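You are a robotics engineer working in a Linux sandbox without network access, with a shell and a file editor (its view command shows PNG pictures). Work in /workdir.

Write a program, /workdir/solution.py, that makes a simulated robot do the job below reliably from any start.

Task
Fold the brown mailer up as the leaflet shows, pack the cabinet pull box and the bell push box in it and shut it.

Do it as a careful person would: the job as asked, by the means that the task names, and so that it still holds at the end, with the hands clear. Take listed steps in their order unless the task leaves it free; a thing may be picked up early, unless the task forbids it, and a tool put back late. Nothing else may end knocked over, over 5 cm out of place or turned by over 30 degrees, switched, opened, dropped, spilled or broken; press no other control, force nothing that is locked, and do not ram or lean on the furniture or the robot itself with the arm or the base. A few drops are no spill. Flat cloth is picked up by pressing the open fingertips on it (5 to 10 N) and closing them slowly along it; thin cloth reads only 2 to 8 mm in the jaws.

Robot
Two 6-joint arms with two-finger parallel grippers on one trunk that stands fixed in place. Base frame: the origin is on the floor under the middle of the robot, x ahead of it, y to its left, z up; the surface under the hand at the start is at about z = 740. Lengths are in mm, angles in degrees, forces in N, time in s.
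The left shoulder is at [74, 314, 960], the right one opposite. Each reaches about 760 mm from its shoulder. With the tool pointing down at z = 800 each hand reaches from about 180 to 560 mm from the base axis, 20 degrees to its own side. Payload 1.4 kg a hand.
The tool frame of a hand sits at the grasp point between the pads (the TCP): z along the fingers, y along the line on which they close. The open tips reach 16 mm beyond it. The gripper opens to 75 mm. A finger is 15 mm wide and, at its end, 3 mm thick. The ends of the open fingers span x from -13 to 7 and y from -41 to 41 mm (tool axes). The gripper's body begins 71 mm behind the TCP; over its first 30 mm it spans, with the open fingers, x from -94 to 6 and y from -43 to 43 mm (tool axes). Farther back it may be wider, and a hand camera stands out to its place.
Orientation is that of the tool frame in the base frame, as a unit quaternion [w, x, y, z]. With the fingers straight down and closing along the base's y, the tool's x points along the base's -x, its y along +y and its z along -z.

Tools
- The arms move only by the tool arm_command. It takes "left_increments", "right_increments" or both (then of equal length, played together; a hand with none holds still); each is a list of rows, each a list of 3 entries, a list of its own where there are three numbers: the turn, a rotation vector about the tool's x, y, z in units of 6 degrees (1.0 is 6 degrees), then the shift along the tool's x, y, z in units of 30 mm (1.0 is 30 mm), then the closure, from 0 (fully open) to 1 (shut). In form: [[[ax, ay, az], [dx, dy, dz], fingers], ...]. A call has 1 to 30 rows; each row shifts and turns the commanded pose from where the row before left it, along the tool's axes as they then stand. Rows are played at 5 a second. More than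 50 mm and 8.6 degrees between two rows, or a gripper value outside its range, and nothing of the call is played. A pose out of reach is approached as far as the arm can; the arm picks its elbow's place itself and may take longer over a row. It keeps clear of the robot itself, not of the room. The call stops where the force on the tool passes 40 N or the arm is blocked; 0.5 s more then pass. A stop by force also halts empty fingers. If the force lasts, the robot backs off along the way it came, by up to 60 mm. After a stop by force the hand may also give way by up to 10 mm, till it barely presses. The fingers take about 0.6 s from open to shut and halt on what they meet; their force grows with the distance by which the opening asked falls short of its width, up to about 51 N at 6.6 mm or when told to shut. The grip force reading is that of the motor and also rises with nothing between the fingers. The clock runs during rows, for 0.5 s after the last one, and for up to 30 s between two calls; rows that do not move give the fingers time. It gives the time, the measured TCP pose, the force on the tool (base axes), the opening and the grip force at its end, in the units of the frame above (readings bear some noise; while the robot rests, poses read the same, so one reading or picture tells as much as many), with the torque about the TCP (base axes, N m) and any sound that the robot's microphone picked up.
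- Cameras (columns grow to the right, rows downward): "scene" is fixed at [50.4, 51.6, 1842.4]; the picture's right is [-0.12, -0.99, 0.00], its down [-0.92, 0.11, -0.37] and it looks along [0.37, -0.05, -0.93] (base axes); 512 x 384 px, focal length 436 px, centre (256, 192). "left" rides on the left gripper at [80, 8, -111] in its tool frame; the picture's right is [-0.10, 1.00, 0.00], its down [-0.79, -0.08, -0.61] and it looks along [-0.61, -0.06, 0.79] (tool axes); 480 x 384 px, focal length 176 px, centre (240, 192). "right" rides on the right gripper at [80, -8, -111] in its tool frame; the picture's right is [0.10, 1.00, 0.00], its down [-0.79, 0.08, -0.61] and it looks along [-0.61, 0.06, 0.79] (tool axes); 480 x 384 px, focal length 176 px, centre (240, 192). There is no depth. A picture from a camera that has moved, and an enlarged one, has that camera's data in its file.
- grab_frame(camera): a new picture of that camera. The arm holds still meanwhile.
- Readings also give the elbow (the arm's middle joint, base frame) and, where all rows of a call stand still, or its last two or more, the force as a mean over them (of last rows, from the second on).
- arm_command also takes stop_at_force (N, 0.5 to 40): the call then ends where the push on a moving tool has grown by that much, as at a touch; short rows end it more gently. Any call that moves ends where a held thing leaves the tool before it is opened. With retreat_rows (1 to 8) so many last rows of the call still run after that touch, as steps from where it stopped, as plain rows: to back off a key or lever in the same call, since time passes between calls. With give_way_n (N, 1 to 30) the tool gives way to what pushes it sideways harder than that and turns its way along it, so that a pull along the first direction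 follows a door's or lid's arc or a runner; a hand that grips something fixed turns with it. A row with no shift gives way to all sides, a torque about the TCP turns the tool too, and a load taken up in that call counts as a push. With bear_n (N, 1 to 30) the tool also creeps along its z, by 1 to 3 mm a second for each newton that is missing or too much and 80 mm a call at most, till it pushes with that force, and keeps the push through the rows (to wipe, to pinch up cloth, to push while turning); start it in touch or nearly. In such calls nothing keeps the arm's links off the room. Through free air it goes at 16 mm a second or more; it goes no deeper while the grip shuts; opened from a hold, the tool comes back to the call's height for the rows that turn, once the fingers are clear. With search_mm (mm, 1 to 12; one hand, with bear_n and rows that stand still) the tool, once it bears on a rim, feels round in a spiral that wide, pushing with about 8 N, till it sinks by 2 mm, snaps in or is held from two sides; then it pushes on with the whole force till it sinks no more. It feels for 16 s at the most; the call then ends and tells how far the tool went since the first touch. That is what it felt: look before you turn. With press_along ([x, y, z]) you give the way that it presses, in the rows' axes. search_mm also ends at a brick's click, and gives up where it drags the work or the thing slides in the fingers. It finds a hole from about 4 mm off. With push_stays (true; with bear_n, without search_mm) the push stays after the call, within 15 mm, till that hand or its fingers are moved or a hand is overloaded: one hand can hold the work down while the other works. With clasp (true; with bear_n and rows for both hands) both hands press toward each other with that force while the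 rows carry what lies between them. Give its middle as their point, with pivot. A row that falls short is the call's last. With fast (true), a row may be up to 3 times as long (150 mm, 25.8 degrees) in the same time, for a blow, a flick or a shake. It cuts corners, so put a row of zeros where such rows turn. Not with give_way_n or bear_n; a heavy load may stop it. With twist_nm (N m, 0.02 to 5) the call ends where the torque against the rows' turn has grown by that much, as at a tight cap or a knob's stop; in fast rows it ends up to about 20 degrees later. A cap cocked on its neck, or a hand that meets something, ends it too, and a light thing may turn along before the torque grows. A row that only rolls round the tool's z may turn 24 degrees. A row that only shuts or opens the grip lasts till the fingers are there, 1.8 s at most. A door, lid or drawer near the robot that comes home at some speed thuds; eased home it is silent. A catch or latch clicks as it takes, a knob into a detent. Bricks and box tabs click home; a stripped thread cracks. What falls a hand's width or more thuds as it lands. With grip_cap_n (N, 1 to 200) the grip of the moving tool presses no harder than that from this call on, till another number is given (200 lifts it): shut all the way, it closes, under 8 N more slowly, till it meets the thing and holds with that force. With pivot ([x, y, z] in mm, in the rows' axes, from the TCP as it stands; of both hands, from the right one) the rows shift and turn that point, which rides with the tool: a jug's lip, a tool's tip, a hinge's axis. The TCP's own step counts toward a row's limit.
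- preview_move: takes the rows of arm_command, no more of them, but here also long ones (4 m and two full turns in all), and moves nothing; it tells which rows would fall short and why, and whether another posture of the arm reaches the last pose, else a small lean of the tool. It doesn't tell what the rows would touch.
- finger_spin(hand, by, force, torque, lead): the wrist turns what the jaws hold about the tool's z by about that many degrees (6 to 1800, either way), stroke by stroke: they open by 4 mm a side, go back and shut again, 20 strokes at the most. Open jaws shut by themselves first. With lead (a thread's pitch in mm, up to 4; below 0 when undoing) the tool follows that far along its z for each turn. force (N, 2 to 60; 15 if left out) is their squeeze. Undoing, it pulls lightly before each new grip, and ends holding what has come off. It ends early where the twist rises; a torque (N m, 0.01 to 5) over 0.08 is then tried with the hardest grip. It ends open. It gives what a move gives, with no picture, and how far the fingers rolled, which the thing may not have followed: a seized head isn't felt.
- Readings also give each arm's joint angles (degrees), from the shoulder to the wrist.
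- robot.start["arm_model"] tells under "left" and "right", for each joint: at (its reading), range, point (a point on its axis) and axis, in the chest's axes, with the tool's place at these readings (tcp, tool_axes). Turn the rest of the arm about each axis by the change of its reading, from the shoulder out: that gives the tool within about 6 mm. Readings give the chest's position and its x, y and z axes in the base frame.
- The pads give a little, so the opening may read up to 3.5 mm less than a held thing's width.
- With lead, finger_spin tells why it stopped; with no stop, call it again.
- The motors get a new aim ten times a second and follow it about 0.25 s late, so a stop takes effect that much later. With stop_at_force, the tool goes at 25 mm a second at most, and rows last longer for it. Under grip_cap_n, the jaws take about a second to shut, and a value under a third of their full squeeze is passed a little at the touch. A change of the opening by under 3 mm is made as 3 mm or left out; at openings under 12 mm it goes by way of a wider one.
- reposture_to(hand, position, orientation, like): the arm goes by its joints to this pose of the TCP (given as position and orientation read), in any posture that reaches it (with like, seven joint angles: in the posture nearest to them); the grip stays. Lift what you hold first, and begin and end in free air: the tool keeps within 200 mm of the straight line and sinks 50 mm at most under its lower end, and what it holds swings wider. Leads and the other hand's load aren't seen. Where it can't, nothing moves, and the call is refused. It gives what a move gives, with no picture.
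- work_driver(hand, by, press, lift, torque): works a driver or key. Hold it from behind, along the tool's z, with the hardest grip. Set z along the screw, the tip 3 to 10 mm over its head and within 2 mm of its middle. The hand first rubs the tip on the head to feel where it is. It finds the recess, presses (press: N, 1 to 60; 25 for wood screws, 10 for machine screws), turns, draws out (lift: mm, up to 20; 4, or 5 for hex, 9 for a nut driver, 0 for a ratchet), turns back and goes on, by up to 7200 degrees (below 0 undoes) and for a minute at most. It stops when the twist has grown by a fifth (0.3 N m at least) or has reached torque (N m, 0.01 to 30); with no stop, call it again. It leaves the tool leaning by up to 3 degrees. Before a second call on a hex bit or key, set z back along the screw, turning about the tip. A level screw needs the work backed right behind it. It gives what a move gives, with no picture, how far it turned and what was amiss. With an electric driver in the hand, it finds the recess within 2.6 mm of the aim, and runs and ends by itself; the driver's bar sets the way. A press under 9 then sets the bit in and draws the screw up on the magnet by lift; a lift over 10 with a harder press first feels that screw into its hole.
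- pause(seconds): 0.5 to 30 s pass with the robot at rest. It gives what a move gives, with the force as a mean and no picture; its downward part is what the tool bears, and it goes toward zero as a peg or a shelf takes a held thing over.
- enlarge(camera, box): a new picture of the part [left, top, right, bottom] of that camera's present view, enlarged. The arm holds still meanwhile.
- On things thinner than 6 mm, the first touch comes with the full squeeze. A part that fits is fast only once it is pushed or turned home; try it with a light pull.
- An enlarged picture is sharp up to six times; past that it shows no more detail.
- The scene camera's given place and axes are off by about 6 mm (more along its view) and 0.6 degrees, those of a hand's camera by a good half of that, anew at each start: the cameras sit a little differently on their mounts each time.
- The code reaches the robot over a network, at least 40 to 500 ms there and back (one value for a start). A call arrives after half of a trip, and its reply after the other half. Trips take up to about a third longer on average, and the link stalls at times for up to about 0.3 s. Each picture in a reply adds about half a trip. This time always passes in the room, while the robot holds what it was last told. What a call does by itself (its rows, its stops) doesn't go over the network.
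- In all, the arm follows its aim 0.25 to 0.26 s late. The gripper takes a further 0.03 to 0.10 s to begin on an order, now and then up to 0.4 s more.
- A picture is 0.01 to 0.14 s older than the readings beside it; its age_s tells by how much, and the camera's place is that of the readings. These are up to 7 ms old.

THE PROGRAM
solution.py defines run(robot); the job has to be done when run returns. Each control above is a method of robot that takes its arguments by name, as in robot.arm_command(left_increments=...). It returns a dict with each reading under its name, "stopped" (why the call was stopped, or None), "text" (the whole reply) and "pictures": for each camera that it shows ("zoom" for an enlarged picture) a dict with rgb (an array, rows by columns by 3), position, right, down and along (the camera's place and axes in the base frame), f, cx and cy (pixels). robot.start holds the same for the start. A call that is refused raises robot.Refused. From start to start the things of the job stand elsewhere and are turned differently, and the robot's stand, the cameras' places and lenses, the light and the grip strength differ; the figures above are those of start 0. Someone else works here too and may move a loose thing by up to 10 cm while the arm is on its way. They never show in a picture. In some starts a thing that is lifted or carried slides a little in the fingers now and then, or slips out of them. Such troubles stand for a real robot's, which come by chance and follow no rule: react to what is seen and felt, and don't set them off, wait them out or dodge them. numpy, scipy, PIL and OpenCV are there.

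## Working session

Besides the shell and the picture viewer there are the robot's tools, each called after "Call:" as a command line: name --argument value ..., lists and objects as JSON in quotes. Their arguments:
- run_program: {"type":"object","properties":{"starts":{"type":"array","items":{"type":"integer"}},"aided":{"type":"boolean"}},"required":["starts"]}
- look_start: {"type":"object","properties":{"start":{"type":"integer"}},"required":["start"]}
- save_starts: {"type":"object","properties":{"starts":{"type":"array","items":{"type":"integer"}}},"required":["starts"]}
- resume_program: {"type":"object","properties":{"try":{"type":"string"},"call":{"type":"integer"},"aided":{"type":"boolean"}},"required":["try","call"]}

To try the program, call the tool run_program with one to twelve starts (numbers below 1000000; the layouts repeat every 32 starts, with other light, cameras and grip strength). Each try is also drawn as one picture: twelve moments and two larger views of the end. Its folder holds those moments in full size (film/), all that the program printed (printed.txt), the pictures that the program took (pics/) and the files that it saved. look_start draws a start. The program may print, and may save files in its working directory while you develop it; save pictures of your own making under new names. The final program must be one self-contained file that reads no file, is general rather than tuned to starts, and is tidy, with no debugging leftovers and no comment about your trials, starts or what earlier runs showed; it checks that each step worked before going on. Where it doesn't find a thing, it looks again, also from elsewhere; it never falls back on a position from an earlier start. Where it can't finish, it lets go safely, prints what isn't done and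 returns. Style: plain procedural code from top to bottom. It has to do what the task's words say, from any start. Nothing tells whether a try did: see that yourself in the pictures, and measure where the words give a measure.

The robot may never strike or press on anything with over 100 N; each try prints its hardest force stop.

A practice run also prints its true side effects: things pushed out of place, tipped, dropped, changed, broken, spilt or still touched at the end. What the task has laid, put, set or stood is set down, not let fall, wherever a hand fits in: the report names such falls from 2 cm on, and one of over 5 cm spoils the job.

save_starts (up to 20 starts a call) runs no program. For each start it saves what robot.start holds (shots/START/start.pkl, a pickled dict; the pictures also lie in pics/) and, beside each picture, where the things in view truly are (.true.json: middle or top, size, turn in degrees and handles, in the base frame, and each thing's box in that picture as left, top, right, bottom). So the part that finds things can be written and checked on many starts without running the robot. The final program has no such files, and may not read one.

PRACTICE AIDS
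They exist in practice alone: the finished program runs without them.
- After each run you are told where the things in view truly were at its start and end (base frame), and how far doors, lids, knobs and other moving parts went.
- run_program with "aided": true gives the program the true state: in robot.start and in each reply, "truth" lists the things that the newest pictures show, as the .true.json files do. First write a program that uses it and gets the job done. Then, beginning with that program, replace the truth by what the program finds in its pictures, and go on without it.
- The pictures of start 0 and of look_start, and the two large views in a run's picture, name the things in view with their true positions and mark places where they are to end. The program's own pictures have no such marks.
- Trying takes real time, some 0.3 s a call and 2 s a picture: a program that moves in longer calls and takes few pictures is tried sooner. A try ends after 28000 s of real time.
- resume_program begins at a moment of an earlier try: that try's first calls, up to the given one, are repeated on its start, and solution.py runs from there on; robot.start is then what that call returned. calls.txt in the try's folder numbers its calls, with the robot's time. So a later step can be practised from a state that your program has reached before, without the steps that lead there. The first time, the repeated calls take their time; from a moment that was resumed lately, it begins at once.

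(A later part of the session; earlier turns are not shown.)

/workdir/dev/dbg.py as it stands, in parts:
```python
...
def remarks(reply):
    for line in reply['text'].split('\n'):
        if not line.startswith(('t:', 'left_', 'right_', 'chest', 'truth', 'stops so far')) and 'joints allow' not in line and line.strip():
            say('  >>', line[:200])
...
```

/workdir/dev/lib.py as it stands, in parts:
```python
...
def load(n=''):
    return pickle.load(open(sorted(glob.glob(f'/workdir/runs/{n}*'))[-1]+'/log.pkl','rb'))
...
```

Call:
run_program --starts '[1,2,19,30]' --aided true

```text
start 1: the program ran to its end; ended at 1733 s after 842 calls; force stops 0; side effects: none; picture: runs/056_start1/film.png
truly, at the start (base frame, mm): brown mailer middle [374.0, -66.0, 741.0], turned -78.0 degrees; cabinet pull box middle [661.0, 276.0, 750.0], turned -17.0 degrees; brown mailer inside top [378.0, -65.0, 743.0], turned -78.0 degrees; bell push box middle [390.0, -476.0, 750.0], turned -97.0 degrees; brown mailer left inner wall middle [329.0, 134.0, 741.0], turned to 0.0 degrees (shut 90.0, open 0.0); brown mailer right inner wall middle [418.0, -266.0, 741.0], turned to 0.0 degrees (shut 90.0, open 0.0); brown mailer right front ear middle [309.0, -206.0, 741.0], turned to -0.0 degrees (shut 90.0, open 0.0); brown mailer left wall top middle [337.0, 99.0, 741.0], turned to 0.0 degrees (shut 90.0, open 0.0); brown mailer right wall top middle [410.0, -231.0, 741.0], turned to 0.0 degrees (shut 90.0, open 0.0); brown mailer right outer wall middle [402.0, -195.0, 741.0], turned to 0.0 degrees (shut 90.0, open 0.0); brown mailer left outer wall middle [345.0, 63.0, 741.0], turned to 0.0 degrees (shut 90.0, open 0.0)
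truly, at the end (base frame, mm): brown mailer middle [386.0, -2.0, 741.0], turned -83.0 degrees; cabinet pull box middle [422.0, -1.0, 753.0], turned -84.0 degrees; brown mailer inside top [390.0, -1.0, 743.0], turned -83.0 degrees; bell push box middle [360.0, -8.0, 753.0], turned 93.0 degrees; brown mailer left wall top middle [375.0, 93.0, 808.0], turned to 92.1 degrees (shut 90.0, open 0.0); brown mailer right wall top middle [397.0, -96.0, 809.0], turned to 88.0 degrees (shut 90.0, open 0.0); brown mailer left lid wing middle [377.0, 79.0, 782.0], turned to 103.1 degrees (shut 90.0, open 0.0); brown mailer left front ear middle [341.0, 88.0, 774.0], turned to 89.5 degrees (shut 90.0, open 0.0); brown mailer left outer wall middle [374.0, 96.0, 775.0], turned to 89.6 degrees (shut 90.0, open 0.0); brown mailer left inner wall middle [375.0, 89.0, 775.0], turned to 87.3 degrees (shut 90.0, open 0.0); brown mailer right front ear middle [363.0, -100.0, 774.0], turned to 89.6 degrees (shut 90.0, open 0.0); brown mailer right lid wing middle [397.0, -84.0, 782.0], turned to 100.2 degrees (shut 90.0, open 0.0); brown mailer right outer wall middle [397.0, -100.0, 775.0], turned to 89.6 degrees (shut 90.0, open 0.0); brown mailer right inner wall middle [397.0, -93.0, 776.0], turned to 91.4 degrees (shut 90.0, open 0.0); brown mailer lid middle [386.0, -2.0, 806.0], turned to 91.5 degrees (shut 90.0, open 0.0); brown mailer front wall middle [324.0, -9.0, 775.0], turned to 89.3 degrees (shut 90.0, open 0.0)
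truly, parts that move: brown mailer left inner wall turns from 90 (shut) to 0 (open) degrees: 0 at the start, 0 to 98.9 on the way, 87.3 at the end; brown mailer right inner wall turns from 90 (shut) to 0 (open) degrees: 0 at the start, 0 to 109.6 on the way, 91.4 at the end; brown mailer right front ear turns from 90 (shut) to 0 (open) degrees: -0 at the start, -78.1 to 172 on the way, 89.6 at the end; brown mailer left wall top turns from 90 (shut) to 0 (open) degrees: 0 at the start, 0 to 98.7 on the way, 92.1 at the end; brown mailer right wall top turns from 90 (shut) to 0 (open) degrees: 0 at the start, 0 to 98.1 on the way, 88 at the end; brown mailer right outer wall turns from 90 (shut) to 0 (open) degrees: 0 at the start, 0 to 90.6 on the way, 89.6 at the end; brown mailer left outer wall turns from 90 (shut) to 0 (open) degrees: 0 at the start, 0 to 90.4 on the way, 89.6 at the end; brown mailer front wall turns from 90 (shut) to 0 (open) degrees: 0 at the start, 0 to 161.1 on the way, 89.3 at the end
pack the bell push box: the bell push box is not in the fingers
pack the bell push box: the bell push box has been moved
shut the lid: the wing was missed
DONE

start 2: the program ran to its end; ended at 1158 s after 636 calls; force stops 0; side effects: none; picture: runs/056_start2/film.png
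truly, at the start (base frame, mm): brown mailer middle [279.0, 56.0, 741.0], turned -102.0 degrees; cabinet pull box middle [412.0, 451.0, 750.0], turned -149.0 degrees; brown mailer inside top [282.0, 55.0, 743.0], turned -102.0 degrees; bell push box middle [397.0, -181.0, 750.0], turned -169.0 degrees; brown mailer left inner wall middle [322.0, 256.0, 741.0], turned to 0.0 degrees (shut 90.0, open 0.0); brown mailer left wall top middle [314.0, 221.0, 741.0], turned to 0.0 degrees (shut 90.0, open 0.0); brown mailer right outer wall middle [251.0, -73.0, 741.0], turned to 0.0 degrees (shut 90.0, open 0.0); brown mailer left outer wall middle [307.0, 185.0, 741.0], turned to 0.0 degrees (shut 90.0, open 0.0); brown mailer right wall top middle [243.0, -109.0, 741.0], turned to 0.0 degrees (shut 90.0, open 0.0); brown mailer left back ear middle [396.0, 156.0, 741.0], turned to 0.0 degrees (shut 90.0, open 0.0); brown mailer right back ear middle [344.0, -84.0, 741.0], turned to 0.0 degrees (shut 90.0, open 0.0); brown mailer right front ear middle [161.0, -44.0, 741.0], turned to -0.0 degrees (shut 90.0, open 0.0); brown mailer back wall middle [372.0, 36.0, 741.0], turned to -0.0 degrees (shut 90.0, open 0.0); brown mailer front wall middle [186.0, 76.0, 741.0], turned to 0.0 degrees (shut 90.0, open 0.0); brown mailer right inner wall middle [235.0, -145.0, 741.0], turned to 0.0 degrees (shut 90.0, open 0.0); brown mailer left front ear middle [213.0, 195.0, 741.0], turned to -0.0 degrees (shut 90.0, open 0.0)
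truly, at the end (base frame, mm): brown mailer middle [427.0, 6.0, 741.0], turned -90.0 degrees; cabinet pull box middle [454.0, 446.0, 750.0], turned -180.0 degrees; brown mailer inside top [431.0, 6.0, 743.0], turned -90.0 degrees; bell push box middle [402.0, -3.0, 753.0], turned -93.0 degrees; brown mailer left lid wing middle [490.0, 118.0, 869.0], turned to -4.0 degrees (shut 90.0, open 0.0); brown mailer right lid wing middle [489.0, -106.0, 869.0], turned to 0.0 degrees (shut 90.0, open 0.0); brown mailer tuck flap middle [489.0, 6.0, 958.0], turned to 0.1 degrees (shut 90.0, open 0.0); brown mailer right wall top middle [428.0, -90.0, 809.0], turned to 86.7 degrees (shut 90.0, open 0.0); brown mailer left wall top middle [427.0, 101.0, 809.0], turned to 88.7 degrees (shut 90.0, open 0.0); brown mailer lid middle [489.0, 6.0, 868.0], turned to -0.2 degrees (shut 90.0, open 0.0); brown mailer right outer wall middle [428.0, -93.0, 775.0], turned to 89.6 degrees (shut 90.0, open 0.0); brown mailer right inner wall middle [428.0, -86.0, 776.0], turned to 92.7 degrees (shut 90.0, open 0.0); brown mailer left outer wall middle [427.0, 104.0, 775.0], turned to 89.6 degrees (shut 90.0, open 0.0); brown mailer left inner wall middle [427.0, 97.0, 776.0], turned to 90.6 degrees (shut 90.0, open 0.0); brown mailer front wall middle [366.0, 5.0, 775.0], turned to 89.3 degrees (shut 90.0, open 0.0); brown mailer back wall middle [489.0, 6.0, 775.0], turned to 90.2 degrees (shut 90.0, open 0.0)
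truly, parts that move: brown mailer left inner wall turns from 90 (shut) to 0 (open) degrees: 0 at the start, 0 to 108 on the way, 90.6 at the end; brown mailer left wall top turns from 90 (shut) to 0 (open) degrees: 0 at the start, 0 to 98.8 on the way, 88.7 at the end; brown mailer right outer wall turns from 90 (shut) to 0 (open) degrees: 0 at the start, 0 to 90.5 on the way, 89.6 at the end; brown mailer left outer wall turns from 90 (shut) to 0 (open) degrees: 0 at the start, 0 to 90.4 on the way, 89.6 at the end; brown mailer right wall top turns from 90 (shut) to 0 (open) degrees: 0 at the start, 0 to 98.7 on the way, 86.7 at the end; brown mailer left back ear turns from 90 (shut) to 0 (open) degrees: 0 at the start, -7 to 169.3 on the way, 90 at the end; brown mailer right back ear turns from 90 (shut) to 0 (open) degrees: 0 at the start, -1.1 to 167.9 on the way, 89.6 at the end; brown mailer right front ear turns from 90 (shut) to 0 (open) degrees: -0 at the start, -66.6 to 164.9 on the way, 89.5 at the end
pack the cabinet pull box: the cabinet pull box is not in the fingers
pack the cabinet pull box: the cabinet pull box is not where it was
pack the cabinet pull box: the cabinet pull box is not where it was
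pack the cabinet pull box: the cabinet pull box is not where it was
UNFINISHED pack the cabinet pull box

start 19: the program ran to its end; ended at 1270 s after 693 calls; force stops 0; side effects: none; picture: runs/056_start19/film.png
truly, at the start (base frame, mm): brown mailer middle [317.0, -51.0, 741.0], turned 28.0 degrees; cabinet pull box middle [490.0, 279.0, 750.0], turned 149.0 degrees; brown mailer inside top [315.0, -48.0, 743.0], turned 28.0 degrees; bell push box middle [450.0, -348.0, 750.0], turned 76.0 degrees; brown mailer tuck flap middle [187.0, 194.0, 741.0], turned to -0.0 degrees (shut 90.0, open 0.0); brown mailer right lid wing middle [327.0, 168.0, 741.0], turned to 0.0 degrees (shut 90.0, open 0.0); brown mailer left front ear middle [253.0, -192.0, 741.0], turned to -0.0 degrees (shut 90.0, open 0.0); brown mailer lid middle [229.0, 115.0, 741.0], turned to -0.0 degrees (shut 90.0, open 0.0); brown mailer left inner wall middle [136.0, -148.0, 741.0], turned to -0.0 degrees (shut 90.0, open 0.0); brown mailer left wall top middle [168.0, -131.0, 741.0], turned to -0.0 degrees (shut 90.0, open 0.0); brown mailer right back ear middle [381.0, 89.0, 741.0], turned to 0.0 degrees (shut 90.0, open 0.0); leaflet middle [662.0, -449.0, 873.0], turned -73.0 degrees; brown mailer front wall middle [362.0, -135.0, 741.0], turned to 0.0 degrees (shut 90.0, open 0.0); brown mailer left outer wall middle [201.0, -113.0, 741.0], turned to -0.0 degrees (shut 90.0, open 0.0)
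truly, at the end (base frame, mm): brown mailer middle [432.0, 52.0, 741.0], turned -107.0 degrees; cabinet pull box middle [386.0, 514.0, 750.0], turned 180.0 degrees; brown mailer inside top [436.0, 51.0, 743.0], turned -107.0 degrees; bell push box middle [340.0, -431.0, 750.0], turned 180.0 degrees; brown mailer right inner wall middle [397.0, -64.0, 824.0], turned to 71.2 degrees (shut 90.0, open 0.0); brown mailer right lid wing middle [499.0, -85.0, 862.0], turned to -1.3 degrees (shut 90.0, open 0.0); brown mailer right wall top middle [391.0, -84.0, 797.0], turned to 10.0 degrees (shut 90.0, open 0.0); brown mailer tuck flap middle [559.0, 13.0, 946.0], turned to 0.1 degrees (shut 90.0, open 0.0); brown mailer right front ear middle [373.0, -25.0, 773.0], turned to 97.1 degrees (shut 90.0, open 0.0); brown mailer right outer wall middle [397.0, -62.0, 768.0], turned to 51.0 degrees (shut 90.0, open 0.0); brown mailer right back ear middle [450.0, -48.0, 781.0], turned to 99.0 degrees (shut 90.0, open 0.0); brown mailer left front ear middle [426.0, 148.0, 773.0], turned to 99.6 degrees (shut 90.0, open 0.0); brown mailer lid middle [531.0, 22.0, 862.0], turned to -0.3 degrees (shut 90.0, open 0.0); brown mailer left inner wall middle [488.0, 233.0, 797.0], turned to 1.1 degrees (shut 90.0, open 0.0); brown mailer left lid wing middle [566.0, 128.0, 862.0], turned to -4.2 degrees (shut 90.0, open 0.0); brown mailer left wall top middle [479.0, 204.0, 778.0], turned to 1.1 degrees (shut 90.0, open 0.0)
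truly, parts that move: brown mailer tuck flap turns from 90 (shut) to 0 (open) degrees: -0 at the start, -0 to 0.1 on the way, 0.1 at the end; brown mailer right lid wing turns from 90 (shut) to 0 (open) degrees: 0 at the start, -1.9 to 0.1 on the way, -1.3 at the end; brown mailer left front ear turns from 90 (shut) to 0 (open) degrees: -0 at the start, -74.6 to 172 on the way, 99.6 at the end; brown mailer lid turns from 90 (shut) to 0 (open) degrees: -0 at the start, -2 to 8.5 on the way, -0.3 at the end; brown mailer left inner wall turns from 90 (shut) to 0 (open) degrees: -0 at the start, -0 to 8.2 on the way, 1.1 at the end; brown mailer left wall top turns from 90 (shut) to 0 (open) degrees: -0 at the start, -0 to 9.1 on the way, 1.1 at the end; brown mailer right back ear turns from 90 (shut) to 0 (open) degrees: 0 at the start, -1.2 to 172 on the way, 99 at the end; brown mailer front wall turns from 90 (shut) to 0 (open) degrees: 0 at the start, 0 to 160 on the way, 90.5 at the end
roll the right side in: stopped in row 14 (left hand): the arm was blocked; the commanded pose is now the measured one
roll the right side in: the right side won't close
roll the right side in: stopped in row 8 (left hand): the arm was blocked; the commanded pose is now the measured one
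roll the right side in: the right side won't close
UNFINISHED roll the right side in

start 30: the program ran to its end; ended at 1347 s after 664 calls; force stops 0; side effects: none; picture: runs/056_start30/film.png
truly, at the start (base frame, mm): brown mailer middle [391.0, 297.0, 741.0], turned -161.0 degrees; cabinet pull box middle [277.0, 515.0, 750.0], turned -12.0 degrees; brown mailer inside top [393.0, 293.0, 743.0], turned -161.0 degrees; bell push box middle [386.0, -259.0, 750.0], turned 37.0 degrees; brown mailer front wall middle [361.0, 387.0, 741.0], turned to 0.0 degrees (shut 90.0, open 0.0); brown mailer right front ear middle [245.0, 346.0, 741.0], turned to -0.0 degrees (shut 90.0, open 0.0); brown mailer right outer wall middle [267.0, 254.0, 741.0], turned to 0.0 degrees (shut 90.0, open 0.0); brown mailer left front ear middle [477.0, 425.0, 741.0], turned to -0.0 degrees (shut 90.0, open 0.0); brown mailer right wall top middle [232.0, 242.0, 741.0], turned to 0.0 degrees (shut 90.0, open 0.0); brown mailer left outer wall middle [516.0, 340.0, 741.0], turned to 0.0 degrees (shut 90.0, open 0.0); brown mailer right inner wall middle [197.0, 231.0, 741.0], turned to 0.0 degrees (shut 90.0, open 0.0); brown mailer back wall middle [422.0, 207.0, 741.0], turned to -0.0 degrees (shut 90.0, open 0.0); brown mailer right back ear middle [306.0, 169.0, 741.0], turned to 0.0 degrees (shut 90.0, open 0.0); brown mailer left wall top middle [551.0, 352.0, 741.0], turned to 0.0 degrees (shut 90.0, open 0.0); brown mailer left back ear middle [538.0, 248.0, 741.0], turned to 0.0 degrees (shut 90.0, open 0.0); brown mailer left inner wall middle [585.0, 363.0, 741.0], turned to 0.0 degrees (shut 90.0, open 0.0)
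truly, at the end (base frame, mm): brown mailer middle [424.0, 8.0, 741.0], turned -91.0 degrees; cabinet pull box middle [377.0, 533.0, 750.0], turned -1.0 degrees; brown mailer inside top [428.0, 8.0, 743.0], turned -91.0 degrees; bell push box middle [328.0, -425.0, 750.0], turned -1.0 degrees; brown mailer right inner wall middle [422.0, -111.0, 821.0], turned to 82.9 degrees (shut 90.0, open 0.0); brown mailer right wall top middle [422.0, -134.0, 797.0], turned to 4.7 degrees (shut 90.0, open 0.0); brown mailer right lid wing middle [525.0, -105.0, 862.0], turned to 0.1 degrees (shut 90.0, open 0.0); brown mailer left lid wing middle [530.0, 119.0, 861.0], turned to -4.4 degrees (shut 90.0, open 0.0); brown mailer left inner wall middle [426.0, 198.0, 797.0], turned to 1.0 degrees (shut 90.0, open 0.0); brown mailer right front ear middle [389.0, -81.0, 773.0], turned to 99.9 degrees (shut 90.0, open 0.0); brown mailer left wall top middle [426.0, 167.0, 778.0], turned to 0.9 degrees (shut 90.0, open 0.0); brown mailer left front ear middle [392.0, 102.0, 773.0], turned to 93.8 degrees (shut 90.0, open 0.0); brown mailer right outer wall middle [422.0, -111.0, 768.0], turned to 51.3 degrees (shut 90.0, open 0.0); brown mailer tuck flap middle [556.0, 6.0, 946.0], turned to 0.2 degrees (shut 90.0, open 0.0); brown mailer right back ear middle [468.0, -87.0, 781.0], turned to 91.4 degrees (shut 90.0, open 0.0); brown mailer lid middle [527.0, 7.0, 862.0], turned to -0.4 degrees (shut 90.0, open 0.0)
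truly, parts that move: brown mailer front wall turns from 90 (shut) to 0 (open) degrees: 0 at the start, 0 to 161 on the way, 91 at the end; brown mailer right front ear turns from 90 (shut) to 0 (open) degrees: -0 at the start, -75.8 to 172 on the way, 99.9 at the end; brown mailer right outer wall turns from 90 (shut) to 0 (open) degrees: 0 at the start, 0 to 90.9 on the way, 51.3 at the end; brown mailer left front ear turns from 90 (shut) to 0 (open) degrees: -0 at the start, -77.7 to 166.7 on the way, 93.8 at the end; brown mailer right wall top turns from 90 (shut) to 0 (open) degrees: 0 at the start, -30.4 to 71.9 on the way, 4.7 at the end; brown mailer left outer wall turns from 90 (shut) to 0 (open) degrees: 0 at the start, 0 to 72.3 on the way, 30.7 at the end; brown mailer right inner wall turns from 90 (shut) to 0 (open) degrees: 0 at the start, 0 to 140.3 on the way, 82.9 at the end; brown mailer back wall turns from 90 (shut) to 0 (open) degrees: -0 at the start, -0 to 139.4 on the way, 71.1 at the end
roll the right side in: the right side won't close
roll the right side in: the right side won't close
roll the right side in: the right side won't close
roll the right side in: the right side won't close
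UNFINISHED roll the right side in
```

```bash
cd /workdir
for s in 1 2 19 30; do echo "== $s"; awk '/^\[roll the right/{c++} c==1' runs/056_start$s/trace.txt | cut -c1-150 | awk '/^\[roll the left/{exit} {print}'; done
```

```text
== 1
[roll the right side in @442 t=935 cpu=56]
    . pinch l tip=-91,45,43 err=-1,-1,-3 F=5,-3,0 g=2 429,19,742,-88,0 back=56 LBE=97 LFE=95 LO=32 LW=-4 RBE=99 RFE=100
    . upright l tip=-95,17,25 err=-0,-6,-5 F=5,-1,14 g=2 427,18,744,-88,1 LFE=95 LO=32 LW=-4 RBE=99 RFE=100
    . roll [39.0, 2.0, 2.0] r tip=187,-23,79 err=-4,-1,3 F=4,-2,-3 g=31 426,18,743,-89,1 LFE=95 LO=32 LW=-4 RFE=100 RO=43
    . roll [62.0, 4.0, 3.0] r tip=147,-25,104 err=-4,-3,-1 F=4,-2,-3 g=49 425,18,743,-89,1 LFE=95 LO=32 LW=-4 RFE=100 RO=66 RT=3
    . roll [80.0, 5.0, 4.0] r tip=109,-26,113 err=-5,-4,0 F=4,-2,-2 g=64 425,18,743,-89,1 LFE=95 LO=32 LW=-4 RBE=99 RFE=100 RI=3 RO=84 RT=4
    . roll [90.0, 14.0, 9.0] r tip=81,-29,106 err=-3,-7,-4 F=0,-4,5 g=70 425,18,743,-89,1 LFE=95 LO=32 LW=-4 RBE=99 RFE=100 RI=13 RT=17
    . roll [90.0, 42.0, 8.0] r tip=65,-30,92 err=-1,-8,-7 F=-2,-3,5 g=74 424,18,742,-89,0 LFE=95 LO=32 LW=-4 RBE=99 RFE=100 RI=13 RT=44
    . roll [90.0, 72.0, 8.0] r tip=54,-27,70 err=-0,-5,-9 F=-4,-1,5 g=74 424,18,742,-89,0 LFE=95 LO=32 LW=-4 RBE=99 RFE=100 RI=12 RT=77
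    . roll [89.0, 97.0, 14.0] r tip=56,-25,52 err=2,-3,-3 F=-0,0,0 g=57 424,19,742,-88,0 LFE=95 LO=32 LW=-4 RBE=99 RFE=100 RI=19
    . roll [88.0, 98.0, 38.0] r tip=62,-23,35 err=2,-1,-3 F=-4,-2,3 g=45 424,19,742,-88,0 LFE=95 LO=32 LW=-4 RI=38 RT=98
    . roll [87.0, 97.0, 56.0] r tip=69,-23,29 err=0,-1,0 F=-4,-3,3 g=33 424,19,742,-88,0 LFE=95 LO=32 LW=-4 RI=52 RT=98
    . roll [87.0, 95.0, 68.0] r tip=75,-23,26 err=-2,-1,-0 F=-6,-5,1 g=25 424,19,742,-88,0 LFE=95 LO=32 LW=-4 RI=62 RT=98
    . squeeze r tip=95,-17,16 err=0,1,3 F=3,3,2 g=8 424,21,741,-88,0 LFE=95 LO=32 LW=-4 RI=110 RT=70
    . draw 6 r tip=95,-20,17 err=0,-2,-3 F=-0,1,8 g=9 424,21,741,-88,0 LFE=95 LO=32 LW=-4 RI=109 RT=71
  >> heard: click, click
    . draw 11 r tip=96,-21,16 err=1,-3,-4 F=-1,1,12 g=9 424,21,741,-88,0 LFE=95 LO=32 LW=-4 RI=100 RT=80
    . seat r tip=98,-15,68 err=3,-7,-3 F=1,2,17 g=3 424,21,741,-88,0 LFE=95 LO=32 LW=-4
look #87 0.78 432,15,-89 back=88 front=91 LBE=91 LFE=96 LO=31 LW=-4 RBE=90 RFE=175 RI=92 RO=89 RT=84  ## TRUE 424,20,741,-88,0 d=1 RFE:90
== 2
[roll the right side in @425 t=787 cpu=47]
    . pinch l tip=-89,46,48 err=1,-0,2 F=-6,4,0 g=2 428,5,742,-89,0 back=57 LBE=97 LFE=99 LO=32 LW=-4 RBE=96
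    . upright l tip=-95,18,27 err=-0,-5,-2 F=-1,-1,15 g=2 428,4,742,-88,0 LFE=99 LO=32 LW=-4 RBE=96
    . roll [37.0, 2.0, 2.0] r tip=189,-26,75 err=-5,-4,3 F=4,-2,-4 g=31 428,4,742,-89,0 LFE=99 LO=32 LW=-4 RO=43
    . roll [62.0, 4.0, 3.0] r tip=145,-28,105 err=-5,-6,-0 F=4,-3,-3 g=49 427,5,742,-89,0 LFE=99 LO=32 LW=-4 RI=3 RO=66 RT=4
    . roll [80.0, 5.0, 4.0] r tip=109,-29,112 err=-6,-7,-1 F=3,-1,-2 g=64 427,5,742,-89,0 LFE=99 LO=32 LW=-4 RBE=96 RI=4 RO=84 RT=5
    . roll [90.0, 14.0, 9.0] r tip=78,-33,107 err=-6,-11,-2 F=1,-4,3 g=73 427,5,742,-89,0 LFE=99 LO=32 LW=-4 RBE=96 RI=13 RT=16
    . roll [90.0, 42.0, 8.0] r tip=62,-33,96 err=-4,-11,-3 F=-3,-4,6 g=74 427,5,741,-89,0 LFE=99 LO=32 LW=-4 RBE=96 RI=13 RT=40
    . roll [90.0, 72.0, 8.0] r tip=53,-31,74 err=-2,-9,-5 F=-5,-1,3 g=73 427,5,741,-89,0 LFE=99 LO=32 LW=-4 RBE=96 RI=13 RT=71
    . roll [89.0, 97.0, 14.0] r tip=58,-29,48 err=4,-7,-8 F=-1,0,0 g=58 427,5,741,-89,0 LFE=99 LO=32 LW=-4 RBE=96 RI=20 RT=99
    . roll [88.0, 98.0, 38.0] r tip=63,-28,35 err=3,-6,-2 F=-5,-1,4 g=45 427,5,741,-89,0 LFE=99 LO=32 LW=-4 RBE=96 RI=40 RT=99
    . roll [87.0, 97.0, 56.0] r tip=68,-26,29 err=-1,-4,1 F=-6,-3,3 g=34 427,5,741,-89,0 LFE=99 LO=32 LW=-4 RBE=94 RI=50 RT=98
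    . roll [87.0, 95.0, 68.0] r tip=73,-27,27 err=-4,-5,0 F=-5,-5,1 g=24 427,5,741,-89,0 LFE=99 LO=32 LW=-4 RI=62 RT=98
  >> stopped in row 5 (right hand): the held thing left the tool; the commanded pose is now the measured one
    . squeeze r tip=94,-20,18 err=-1,-2,5 F=5,4,3 g=9 428,6,741,-89,0 LFE=99 LO=32 LW=-4 RI=110 RT=70
    . draw 6 r tip=94,-21,19 err=-1,-3,-1 F=1,0,10 g=9 428,6,741,-89,0 LFE=100 LO=32 LW=-4 RI=110 RT=70
    . draw 11 r tip=94,-22,18 err=-1,-4,-2 F=-0,-1,11 g=9 428,6,741,-89,0 LFE=100 LO=32 LW=-4 RI=102 RT=78
  >> heard: click, click
    . draw 15 r tip=94,-22,17 err=-1,-4,-3 F=-1,-1,17 g=9 428,6,741,-89,0 LFE=100 LO=32 LW=-4 RI=100 RT=80
    . seat r tip=97,-15,68 err=2,-7,-3 F=1,3,16 g=4 428,6,741,-89,0 LFE=100 LO=32 LW=-4
look #80 0.76 435,10,-88 back=91 front=91 LBE=94 LFE=99 LO=31 LW=-4 RBE=90 RFE=174 RI=93 RO=89 RT=83  ## TRUE 428,6,741,-89,0 d=3 RFE:90
== 19
[roll the right side in @504 t=953 cpu=76]
  >> head pan, tilt: [-4.4, 68.8]
  >> head pan, tilt: [-4.4, 68.8]
   glance right 194 297 [4.2 0.4]
  >> head pan, tilt: [-4.4, 68.8]
  >> head pan, tilt: [-4.4, 68.8]
  >> head pan, tilt: [-4.4, 68.8]
    . pinch r tip=55,-60,41 err=-0,0,-1 F=1,1,4 g=2 433,2,742,-91,0 back=57 LBE=96 LFE=100 LO=32 RBE=99 RFE=97 RO=31
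  >> head pan, tilt: [-4.4, 68.8]
  >> head pan, tilt: [-4.4, 68.8]
  >> head pan, tilt: [-4.4, 68.8]
  >> head pan, tilt: [-4.4, 68.8]
  >> head pan, tilt: [-4.4, 68.8]
look #89 0.76 431,52,-106 back=58 front=93 LBE=97 LFE=99 LO=32 LW=-5 RBE=100 RFE=97 RO=31
== 30
[roll the right side in @444 t=920 cpu=58]
    . pinch l tip=-89,41,43 err=-0,-1,-1 F=-0,1,0 g=2 423,4,742,-89,0 back=63 LBE=99 LFE=94 LO=33 LW=-4 RBE=98 RFE=100 RO=33
    . upright l tip=-97,18,23 err=-2,-5,-6 F=4,-1,16 g=2 422,3,743,-89,1 LFE=94 LO=33 LW=-4 RBE=98 RFE=100 RO=33
    . roll [39.0, 2.0, 2.0] r tip=186,-26,78 err=-6,-4,2 F=3,-2,-3 g=31 421,3,742,-89,0 LFE=94 LO=33 LW=-4 RBE=98 RFE=100 RO=43
    . roll [62.0, 4.0, 3.0] r tip=148,-26,106 err=-3,-4,0 F=3,-3,-3 g=49 421,3,742,-89,0 LFE=94 LO=33 LW=-4 RBE=98 RFE=100 RO=65 RT=3
    . roll [80.0, 5.0, 4.0] r tip=111,-26,113 err=-3,-4,1 F=4,-2,-2 g=64 421,3,742,-89,0 LFE=94 LO=33 LW=-4 RBE=98 RFE=100 RI=4 RO=83 RT=4
    . roll [90.0, 14.0, 9.0] r tip=81,-31,105 err=-4,-9,-4 F=-0,-4,4 g=73 421,3,742,-89,0 LFE=94 LO=33 LW=-4 RBE=98 RFE=100 RI=13 RT=16
    . roll [90.0, 42.0, 8.0] r tip=65,-31,93 err=-2,-9,-6 F=0,-2,4 g=73 421,4,742,-89,0 LFE=94 LO=33 LW=-4 RBE=98 RFE=100 RI=13 RT=43
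    . roll [90.0, 72.0, 8.0] r tip=55,-29,74 err=0,-7,-5 F=-5,-2,5 g=73 421,4,741,-89,0 LFE=94 LO=33 LW=-4 RBE=98 RFE=100 RI=18 RT=66
    . roll [89.0, 97.0, 14.0] r tip=57,-23,50 err=3,-1,-5 F=-0,0,-0 g=57 421,4,741,-89,0 LFE=94 LO=33 LW=-4 RBE=98 RFE=100 RI=49 RT=71
    . roll [88.0, 98.0, 38.0] r tip=63,-23,34 err=3,-1,-3 F=-4,-1,3 g=45 421,4,741,-89,0 LFE=94 LO=33 LW=-4 RBE=97 RFE=99 RI=71 RT=72
    . roll [87.0, 97.0, 56.0] r tip=68,-23,28 err=-1,-1,0 F=-4,-1,2 g=34 421,4,741,-89,0 LFE=94 LO=33 LW=-4 RBE=95 RFE=96 RI=80 RT=72
    . roll [87.0, 95.0, 68.0] r tip=73,-23,26 err=-4,-1,0 F=-4,-3,1 g=24 421,4,742,-89,0 LFE=94 LO=33 LW=-4 RT=72
    . squeeze r tip=94,-17,12 err=-1,1,-1 F=3,4,1 g=8 421,5,741,-89,0 LFE=94 LO=33 LW=-4 RI=111 RT=69
    . draw 6 r tip=95,-20,20 err=0,-2,-0 F=-0,-1,10 g=9 421,5,741,-89,0 LFE=94 LO=33 LW=-4 RI=114 RT=66
    . draw 11 r tip=95,-20,19 err=0,-2,-1 F=0,0,14 g=9 421,5,741,-89,0 LFE=94 LO=33 LW=-4 RI=114 RT=66
    . draw 15 r tip=96,-21,14 err=1,-3,-6 F=0,0,15 g=9 421,5,741,-89,0 LFE=94 LO=33 LW=-4 RI=113 RT=67
    . draw 19 r tip=96,-23,7 err=1,-5,-13 F=1,1,15 g=9 421,5,741,-89,0 LFE=94 LO=33 LW=-4 RI=112 RT=68
    . seat r tip=99,-14,68 err=4,-6,-3 F=0,1,17 g=4 420,5,741,-89,0 LFE=94 LO=33 LW=-4 RI=75 RO=50 RT=44
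look #86 0.72 429,7,-89 back=75 front=92 LBE=93 LFE=95 LO=32 LW=-4 RBE=88 RFE=89 RI=62 RO=49 RT=48
```

```bash
cd /workdir; sed -i "s/'chest', 'truth'/'chest', 'head pan', 'truth'/" dev/dbg.py; awk '/^\[lift the left/{c++} c>=1' runs/056_start19/trace.txt | grep -v "head pan" | cut -c1-140 | sed -n 8,62p; grep -h "front wall" runs/056_start30/printed.txt | head -3; python3 - <<'E'
import pickle,glob
for s in (1,2,19,30):
    L=pickle.load(open(f'/workdir/runs/056_start{s}/log.pkl','rb'))['log']
    out=[]
    for e in L:
        t={x['name']:x.get('now') for x in e['state'].get('truth',[])}
        if 'brown mailer front wall' in t and t['brown mailer front wall']>60: out.append((e['n'],t['brown mailer front wall']))
    print(s,out[:45:2])
E
```

```text
    . lift [74, 42, 3] l tip=-126,-27,112 err=3,3,1 F=5,4,-1 g=0 430,1,742,-91,0 back=57 LBE=96 LFE=100 LI=7 LO=72 LT=7 RBE=99 RFE=97 RO=31
    . lift [40, 46, 6] l tip=-189,-26,79 err=3,4,3 F=-4,-3,1 g=0 430,1,742,-91,0 back=57 LBE=96 LFE=100 LO=43 RBE=99 RFE=97 RO=31
    . lift [32, 86, 16] l tip=-238,-26,81 err=1,4,3 F=-6,-4,0 g=0 430,1,742,-91,0 back=57 LBE=96 LFE=100 LO=33 RBE=99 RFE=97 RO=31
look #86 0.80 431,6,-90 back=57 front=92 LBE=97 LFE=99 LO=32 LW=-4 RBE=99 RFE=97 RO=31
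[roll the right side in @504 t=953 cpu=76]
   glance right 194 297 [4.2 0.4]
    . pinch r tip=55,-60,41 err=-0,0,-1 F=1,1,4 g=2 433,2,742,-91,0 back=57 LBE=96 LFE=100 LO=32 RBE=99 RFE=97 RO=31
look #89 0.76 431,52,-106 back=58 front=93 LBE=97 LFE=99 LO=32 LW=-5 RBE=100 RFE=97 RO=31
[roll the right side in @517 t=974 cpu=77]
    . pinch l tip=-91,46,44 err=-1,0,-1 F=4,-2,1 g=2 430,46,742,-108,0 back=58 LBE=97 LFE=100 LO=32 LW=-4 RBE=99 RFE=97
  >> stopped in row 14 (left hand): the arm was blocked; the commanded pose is now the measured one
   HITCH stopped in row 14 (left hand): the arm was blocked; the commanded pose is now the measured one
look #92 0.76 429,52,-107 back=73 front=92 LBE=93 LFE=97 LO=32 LW=-4 RBE=98 RFE=96 RO=31  ## TRUE 430,46,741,-108,0 d=9 
[roll the right side in @538 t=1005 cpu=79]
    . pinch l tip=-92,34,39 err=1,0,-1 F=5,-1,0 g=2 430,46,741,-107,0 back=74 LFE=98 LO=32 LW=-4 RBE=99 RFE=97
    . upright l tip=-93,17,21 err=2,-6,-8 F=3,-2,19 g=2 430,46,742,-107,0 LFE=98 LO=32 LW=-4 RBE=99 RFE=97
   !! route right -2 106 14
    . roll [37.0, 2.0, 2.0] r tip=193,-23,79 err=-1,-1,6 F=-0,-1,-5 g=31 430,46,742,-108,0 LFE=98 LO=32 LW=-4 RFE=97 RO=42
    . roll [62.0, 4.0, 3.0] r tip=148,-21,111 err=-3,1,5 F=-1,-2,-4 g=49 429,46,742,-108,0 LFE=98 LO=32 LW=-4 RFE=97 RI=3 RO=66 RT=4
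    . roll [80.0, 5.0, 4.0] r tip=113,-23,115 err=-1,-1,3 F=-3,-3,2 g=65 429,46,742,-108,0 LFE=98 LO=32 LW=-4 RBE=99 RFE=97 RI=4 RO=82 RT=5
    . roll [90.0, 14.0, 9.0] r tip=83,-27,106 err=-1,-5,-4 F=-4,-5,3 g=71 429,46,742,-108,0 LFE=98 LO=32 LW=-4 RBE=99 RFE=97 RI=12 RT=15
    . roll [90.0, 42.0, 8.0] r tip=67,-27,93 err=1,-5,-6 F=-2,-3,4 g=74 429,46,741,-108,0 LFE=98 LO=32 LW=-4 RBE=99 RFE=97 RI=13 RT=42
    . roll [90.0, 72.0, 8.0] r tip=57,-26,73 err=3,-4,-6 F=-2,-4,5 g=74 429,46,741,-108,0 LFE=98 LO=32 LW=-4 RBE=99 RFE=97 RI=21 RT=66
    . roll [89.0, 97.0, 14.0] r tip=57,-22,53 err=3,-0,-2 F=0,1,2 g=58 429,46,741,-108,0 LFE=98 LO=32 LW=-4 RBE=99 RFE=97 RI=47 RT=69
    . roll [88.0, 98.0, 38.0] r tip=63,-22,35 err=3,-0,-3 F=-2,-2,2 g=44 429,46,741,-108,0 LFE=98 LO=32 LW=-4 RBE=99 RFE=97 RI=72 RT=69
    . roll [87.0, 97.0, 56.0] r tip=69,-22,28 err=-0,-0,-0 F=-4,-2,2 g=34 429,46,741,-108,0 LFE=98 LO=32 LW=-4 RBE=96 RFE=97 RI=83 RT=69
    . roll [87.0, 95.0, 68.0] r tip=75,-22,26 err=-2,-0,-0 F=-4,-4,1 g=25 429,46,742,-108,0 LFE=98 LO=32 LW=-4 RBE=94 RFE=94 RT=69
    . squeeze r tip=97,-16,13 err=2,2,-0 F=3,3,0 g=9 429,46,742,-108,0 LFE=98 LO=32 LW=-4 RI=113 RT=67
    . draw 6 r tip=96,-19,20 err=1,-1,0 F=-0,0,9 g=9 429,46,741,-108,0 LFE=98 LO=32 LW=-4 RI=118 RT=62
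    . draw 11 r tip=96,-19,19 err=1,-1,-1 F=0,2,15 g=9 429,46,741,-108,0 LFE=98 LO=32 LW=-4 RI=118 RT=62
    . draw 15 r tip=96,-20,19 err=1,-2,-1 F=-1,1,17 g=9 429,46,741,-108,0 LFE=98 LO=32 LW=-4 RI=117 RT=62
    . draw 19 r tip=97,-22,6 err=2,-4,-14 F=2,2,15 g=9 429,46,741,-108,0 LFE=98 LO=32 LW=-4 RI=116 RT=64
    . seat r tip=98,-12,68 err=3,-4,-3 F=0,1,18 g=4 429,46,741,-108,0 LFE=99 LO=32 LW=-4 RI=78 RO=49 RT=42
look #95 0.74 428,51,-107 back=74 front=93 LBE=93 LFE=98 LO=31 LW=-5 RBE=88 RFE=177 RI=82 RO=46 RT=31  ## TRUE 429,46,741,-108,0 d=3 RFE:90
[roll the right side in @592 t=1098 cpu=86]
    . pinch l tip=-94,32,38 err=-1,-1,-1 F=-1,0,-0 g=2 428,45,742,-108,0 back=73 LFE=98 LO=32 LW=-4
    . upright l tip=-93,17,21 err=2,-6,-8 F=6,-3,17 g=2 427,45,742,-109,0 LFE=99 LO=32 LW=-4
    . roll [52.0, 39.0, 70.0] r tip=98,-22,72 err=1,-0,-6 F=-2,-3,3 g=75 424,45,742,-109,0 LFE=99 LO=32 LW=-4 RI=75 RO=52 RT=40
    . roll [62.0, 39.0, 70.0] r tip=87,-22,69 err=2,-0,-6 F=-2,-2,4 g=75 424,45,742,-110,0 LFE=99 LO=32 LW=-4 RI=77 RO=55 RT=42
    . roll [80.0, 39.0, 70.0] r tip=67,-21,65 err=0,1,-4 F=-2,-2,5 g=75 424,45,741,-110,0 LFE=99 LO=32 LW=-4 RI=77 RO=56 RT=41
    . roll [90.0, 39.0, 70.0] r tip=64,-21,62 err=7,1,-1 F=-7,-9,18 g=75 424,45,742,-110,0 LFE=99 LO=32 LW=-4 RI=77 RO=56 RT=41
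    . roll [90.0, 42.0, 70.0] r tip=64,-20,62 err=6,2,2 F=-6,-9,8 g=74 424,45,742,-110,0 LFE=99 LO=32 LW=-4 RI=77 RO=56 RT=41
    . roll [90.0, 72.0, 70.0] r tip=65,-19,53 err=-1,3,12 F=-2,-4,6 g=73 424,45,741,-110,0 LFE=99 LO=32 LW=-4 RBE=94 RFE=94 RI=85 RO=57 RT=3
    . roll [89.0, 97.0, 70.0] r tip=75,-13,37 err=-5,9,8 F=1,1,1 g=63 424,45,741,-110,0 LFE=99 LO=32 LW=-4 RBE=94 RFE=94 RI=86 RO=57 RT=32
    . roll [88.0, 98.0, 70.0] r tip=80,-12,28 err=-0,10,4 F=-1,-3,2 g=62 424,45,742,-110,0 LFE=99 LO=32 LW=-4 RBE=97 RFE=96 RI=100 RO=58 RT=
    . roll [87.0, 97.0, 70.0] r tip=83,-11,25 err=4,11,2 F=-3,-6,3 g=63 424,45,743,-110,1 LFE=99 LO=32 LW=-4 RBE=112 RFE=111 RI=102 RO=61 RT
    . roll [87.0, 95.0, 70.0] r tip=79,-12,26 err=0,10,0 F=-2,-7,0 g=63 423,45,744,-110,1 LFE=100 LO=32 LW=-4 RBE=119 RFE=98 RI=100 RO=68 RT
    . squeeze r tip=90,-10,22 err=-5,8,9 F=2,4,2 g=63 424,46,741,-110,0 LFE=99 LO=32 LW=-4 RBE=120 RFE=97 RI=104 RO=70 RT=12
   HITCH the right side won't close
look #98 0.71 419,59,-110 back=74 front=93 LBE=93 LFE=99 LO=31 LW=-6 RBE=99 RFE=97 RI=67 RO=49 RT=30
[roll the right side in @627 t=1158 cpu=88]
    . pinch l tip=-93,35,39 err=-0,1,-0 F=0,0,4 g=2 420,54,742,-111,0 back=73 LFE=99 LO=32 LW=-4 RBE=99 RFE=97
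  >> stopped in row 8 (left hand): the arm was blocked; the commanded pose is now the measured one
   HITCH stopped in row 8 (left hand): the arm was blocked; the commanded pose is now the measured one
look #101 0.72 419,59,-110 back=74 front=93 LBE=93 LFE=99 LO=31 LW=-6 RBE=98 RFE=98 RI=70 RO=49 RT=26
1 [(232, 95.6), (236, 95.6), (266, 95.0), (278, 94.5), (282, 94.5), (331, 92.1), (380, 91.9), (384, 91.9), (411, 91.2), (445, 90.2), (590, 89.1), (608, 89.3), (612, 89.3), (615, 89.3), (618, 89.3), (621, 89.3), (643, 89.3), (649, 89.3), (681, 89.6), (685, 89.6), (743, 89.5), (758, 89.5), (802, 89.5)]
2 [(203, 94.3), (207, 94.3), (237, 93.0), (252, 91.7), (256, 91.7), (307, 92.1), (362, 91.9), (366, 91.9), (395, 91.4), (428, 90.3), (555, 89.1), (575, 89.3), (579, 89.3), (582, 89.3), (585, 89.3), (588, 89.3), (605, 89.3), (609, 89.3), (616, 89.3), (625, 89.3), (629, 89.3), (636, 89.3)]
19 [(234, 94.8), (238, 94.8), (268, 94.3), (283, 92.8), (287, 92.8), (340, 92.1), (386, 90.9), (390, 90.9), (440, 92.1), (471, 91.4), (475, 91.4), (516, 92.0), (520, 92.0), (595, 91.4), (627, 92.1), (644, 92.1), (648, 92.1), (677, 90.4)]
30 [(225, 95.6), (229, 95.6), (255, 95.1), (270, 94.7), (274, 94.7), (326, 92.0), (378, 91.8), (382, 91.8), (412, 90.9), (447, 91.9), (533, 91.6), (600, 87.1), (648, 91.6)]
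```

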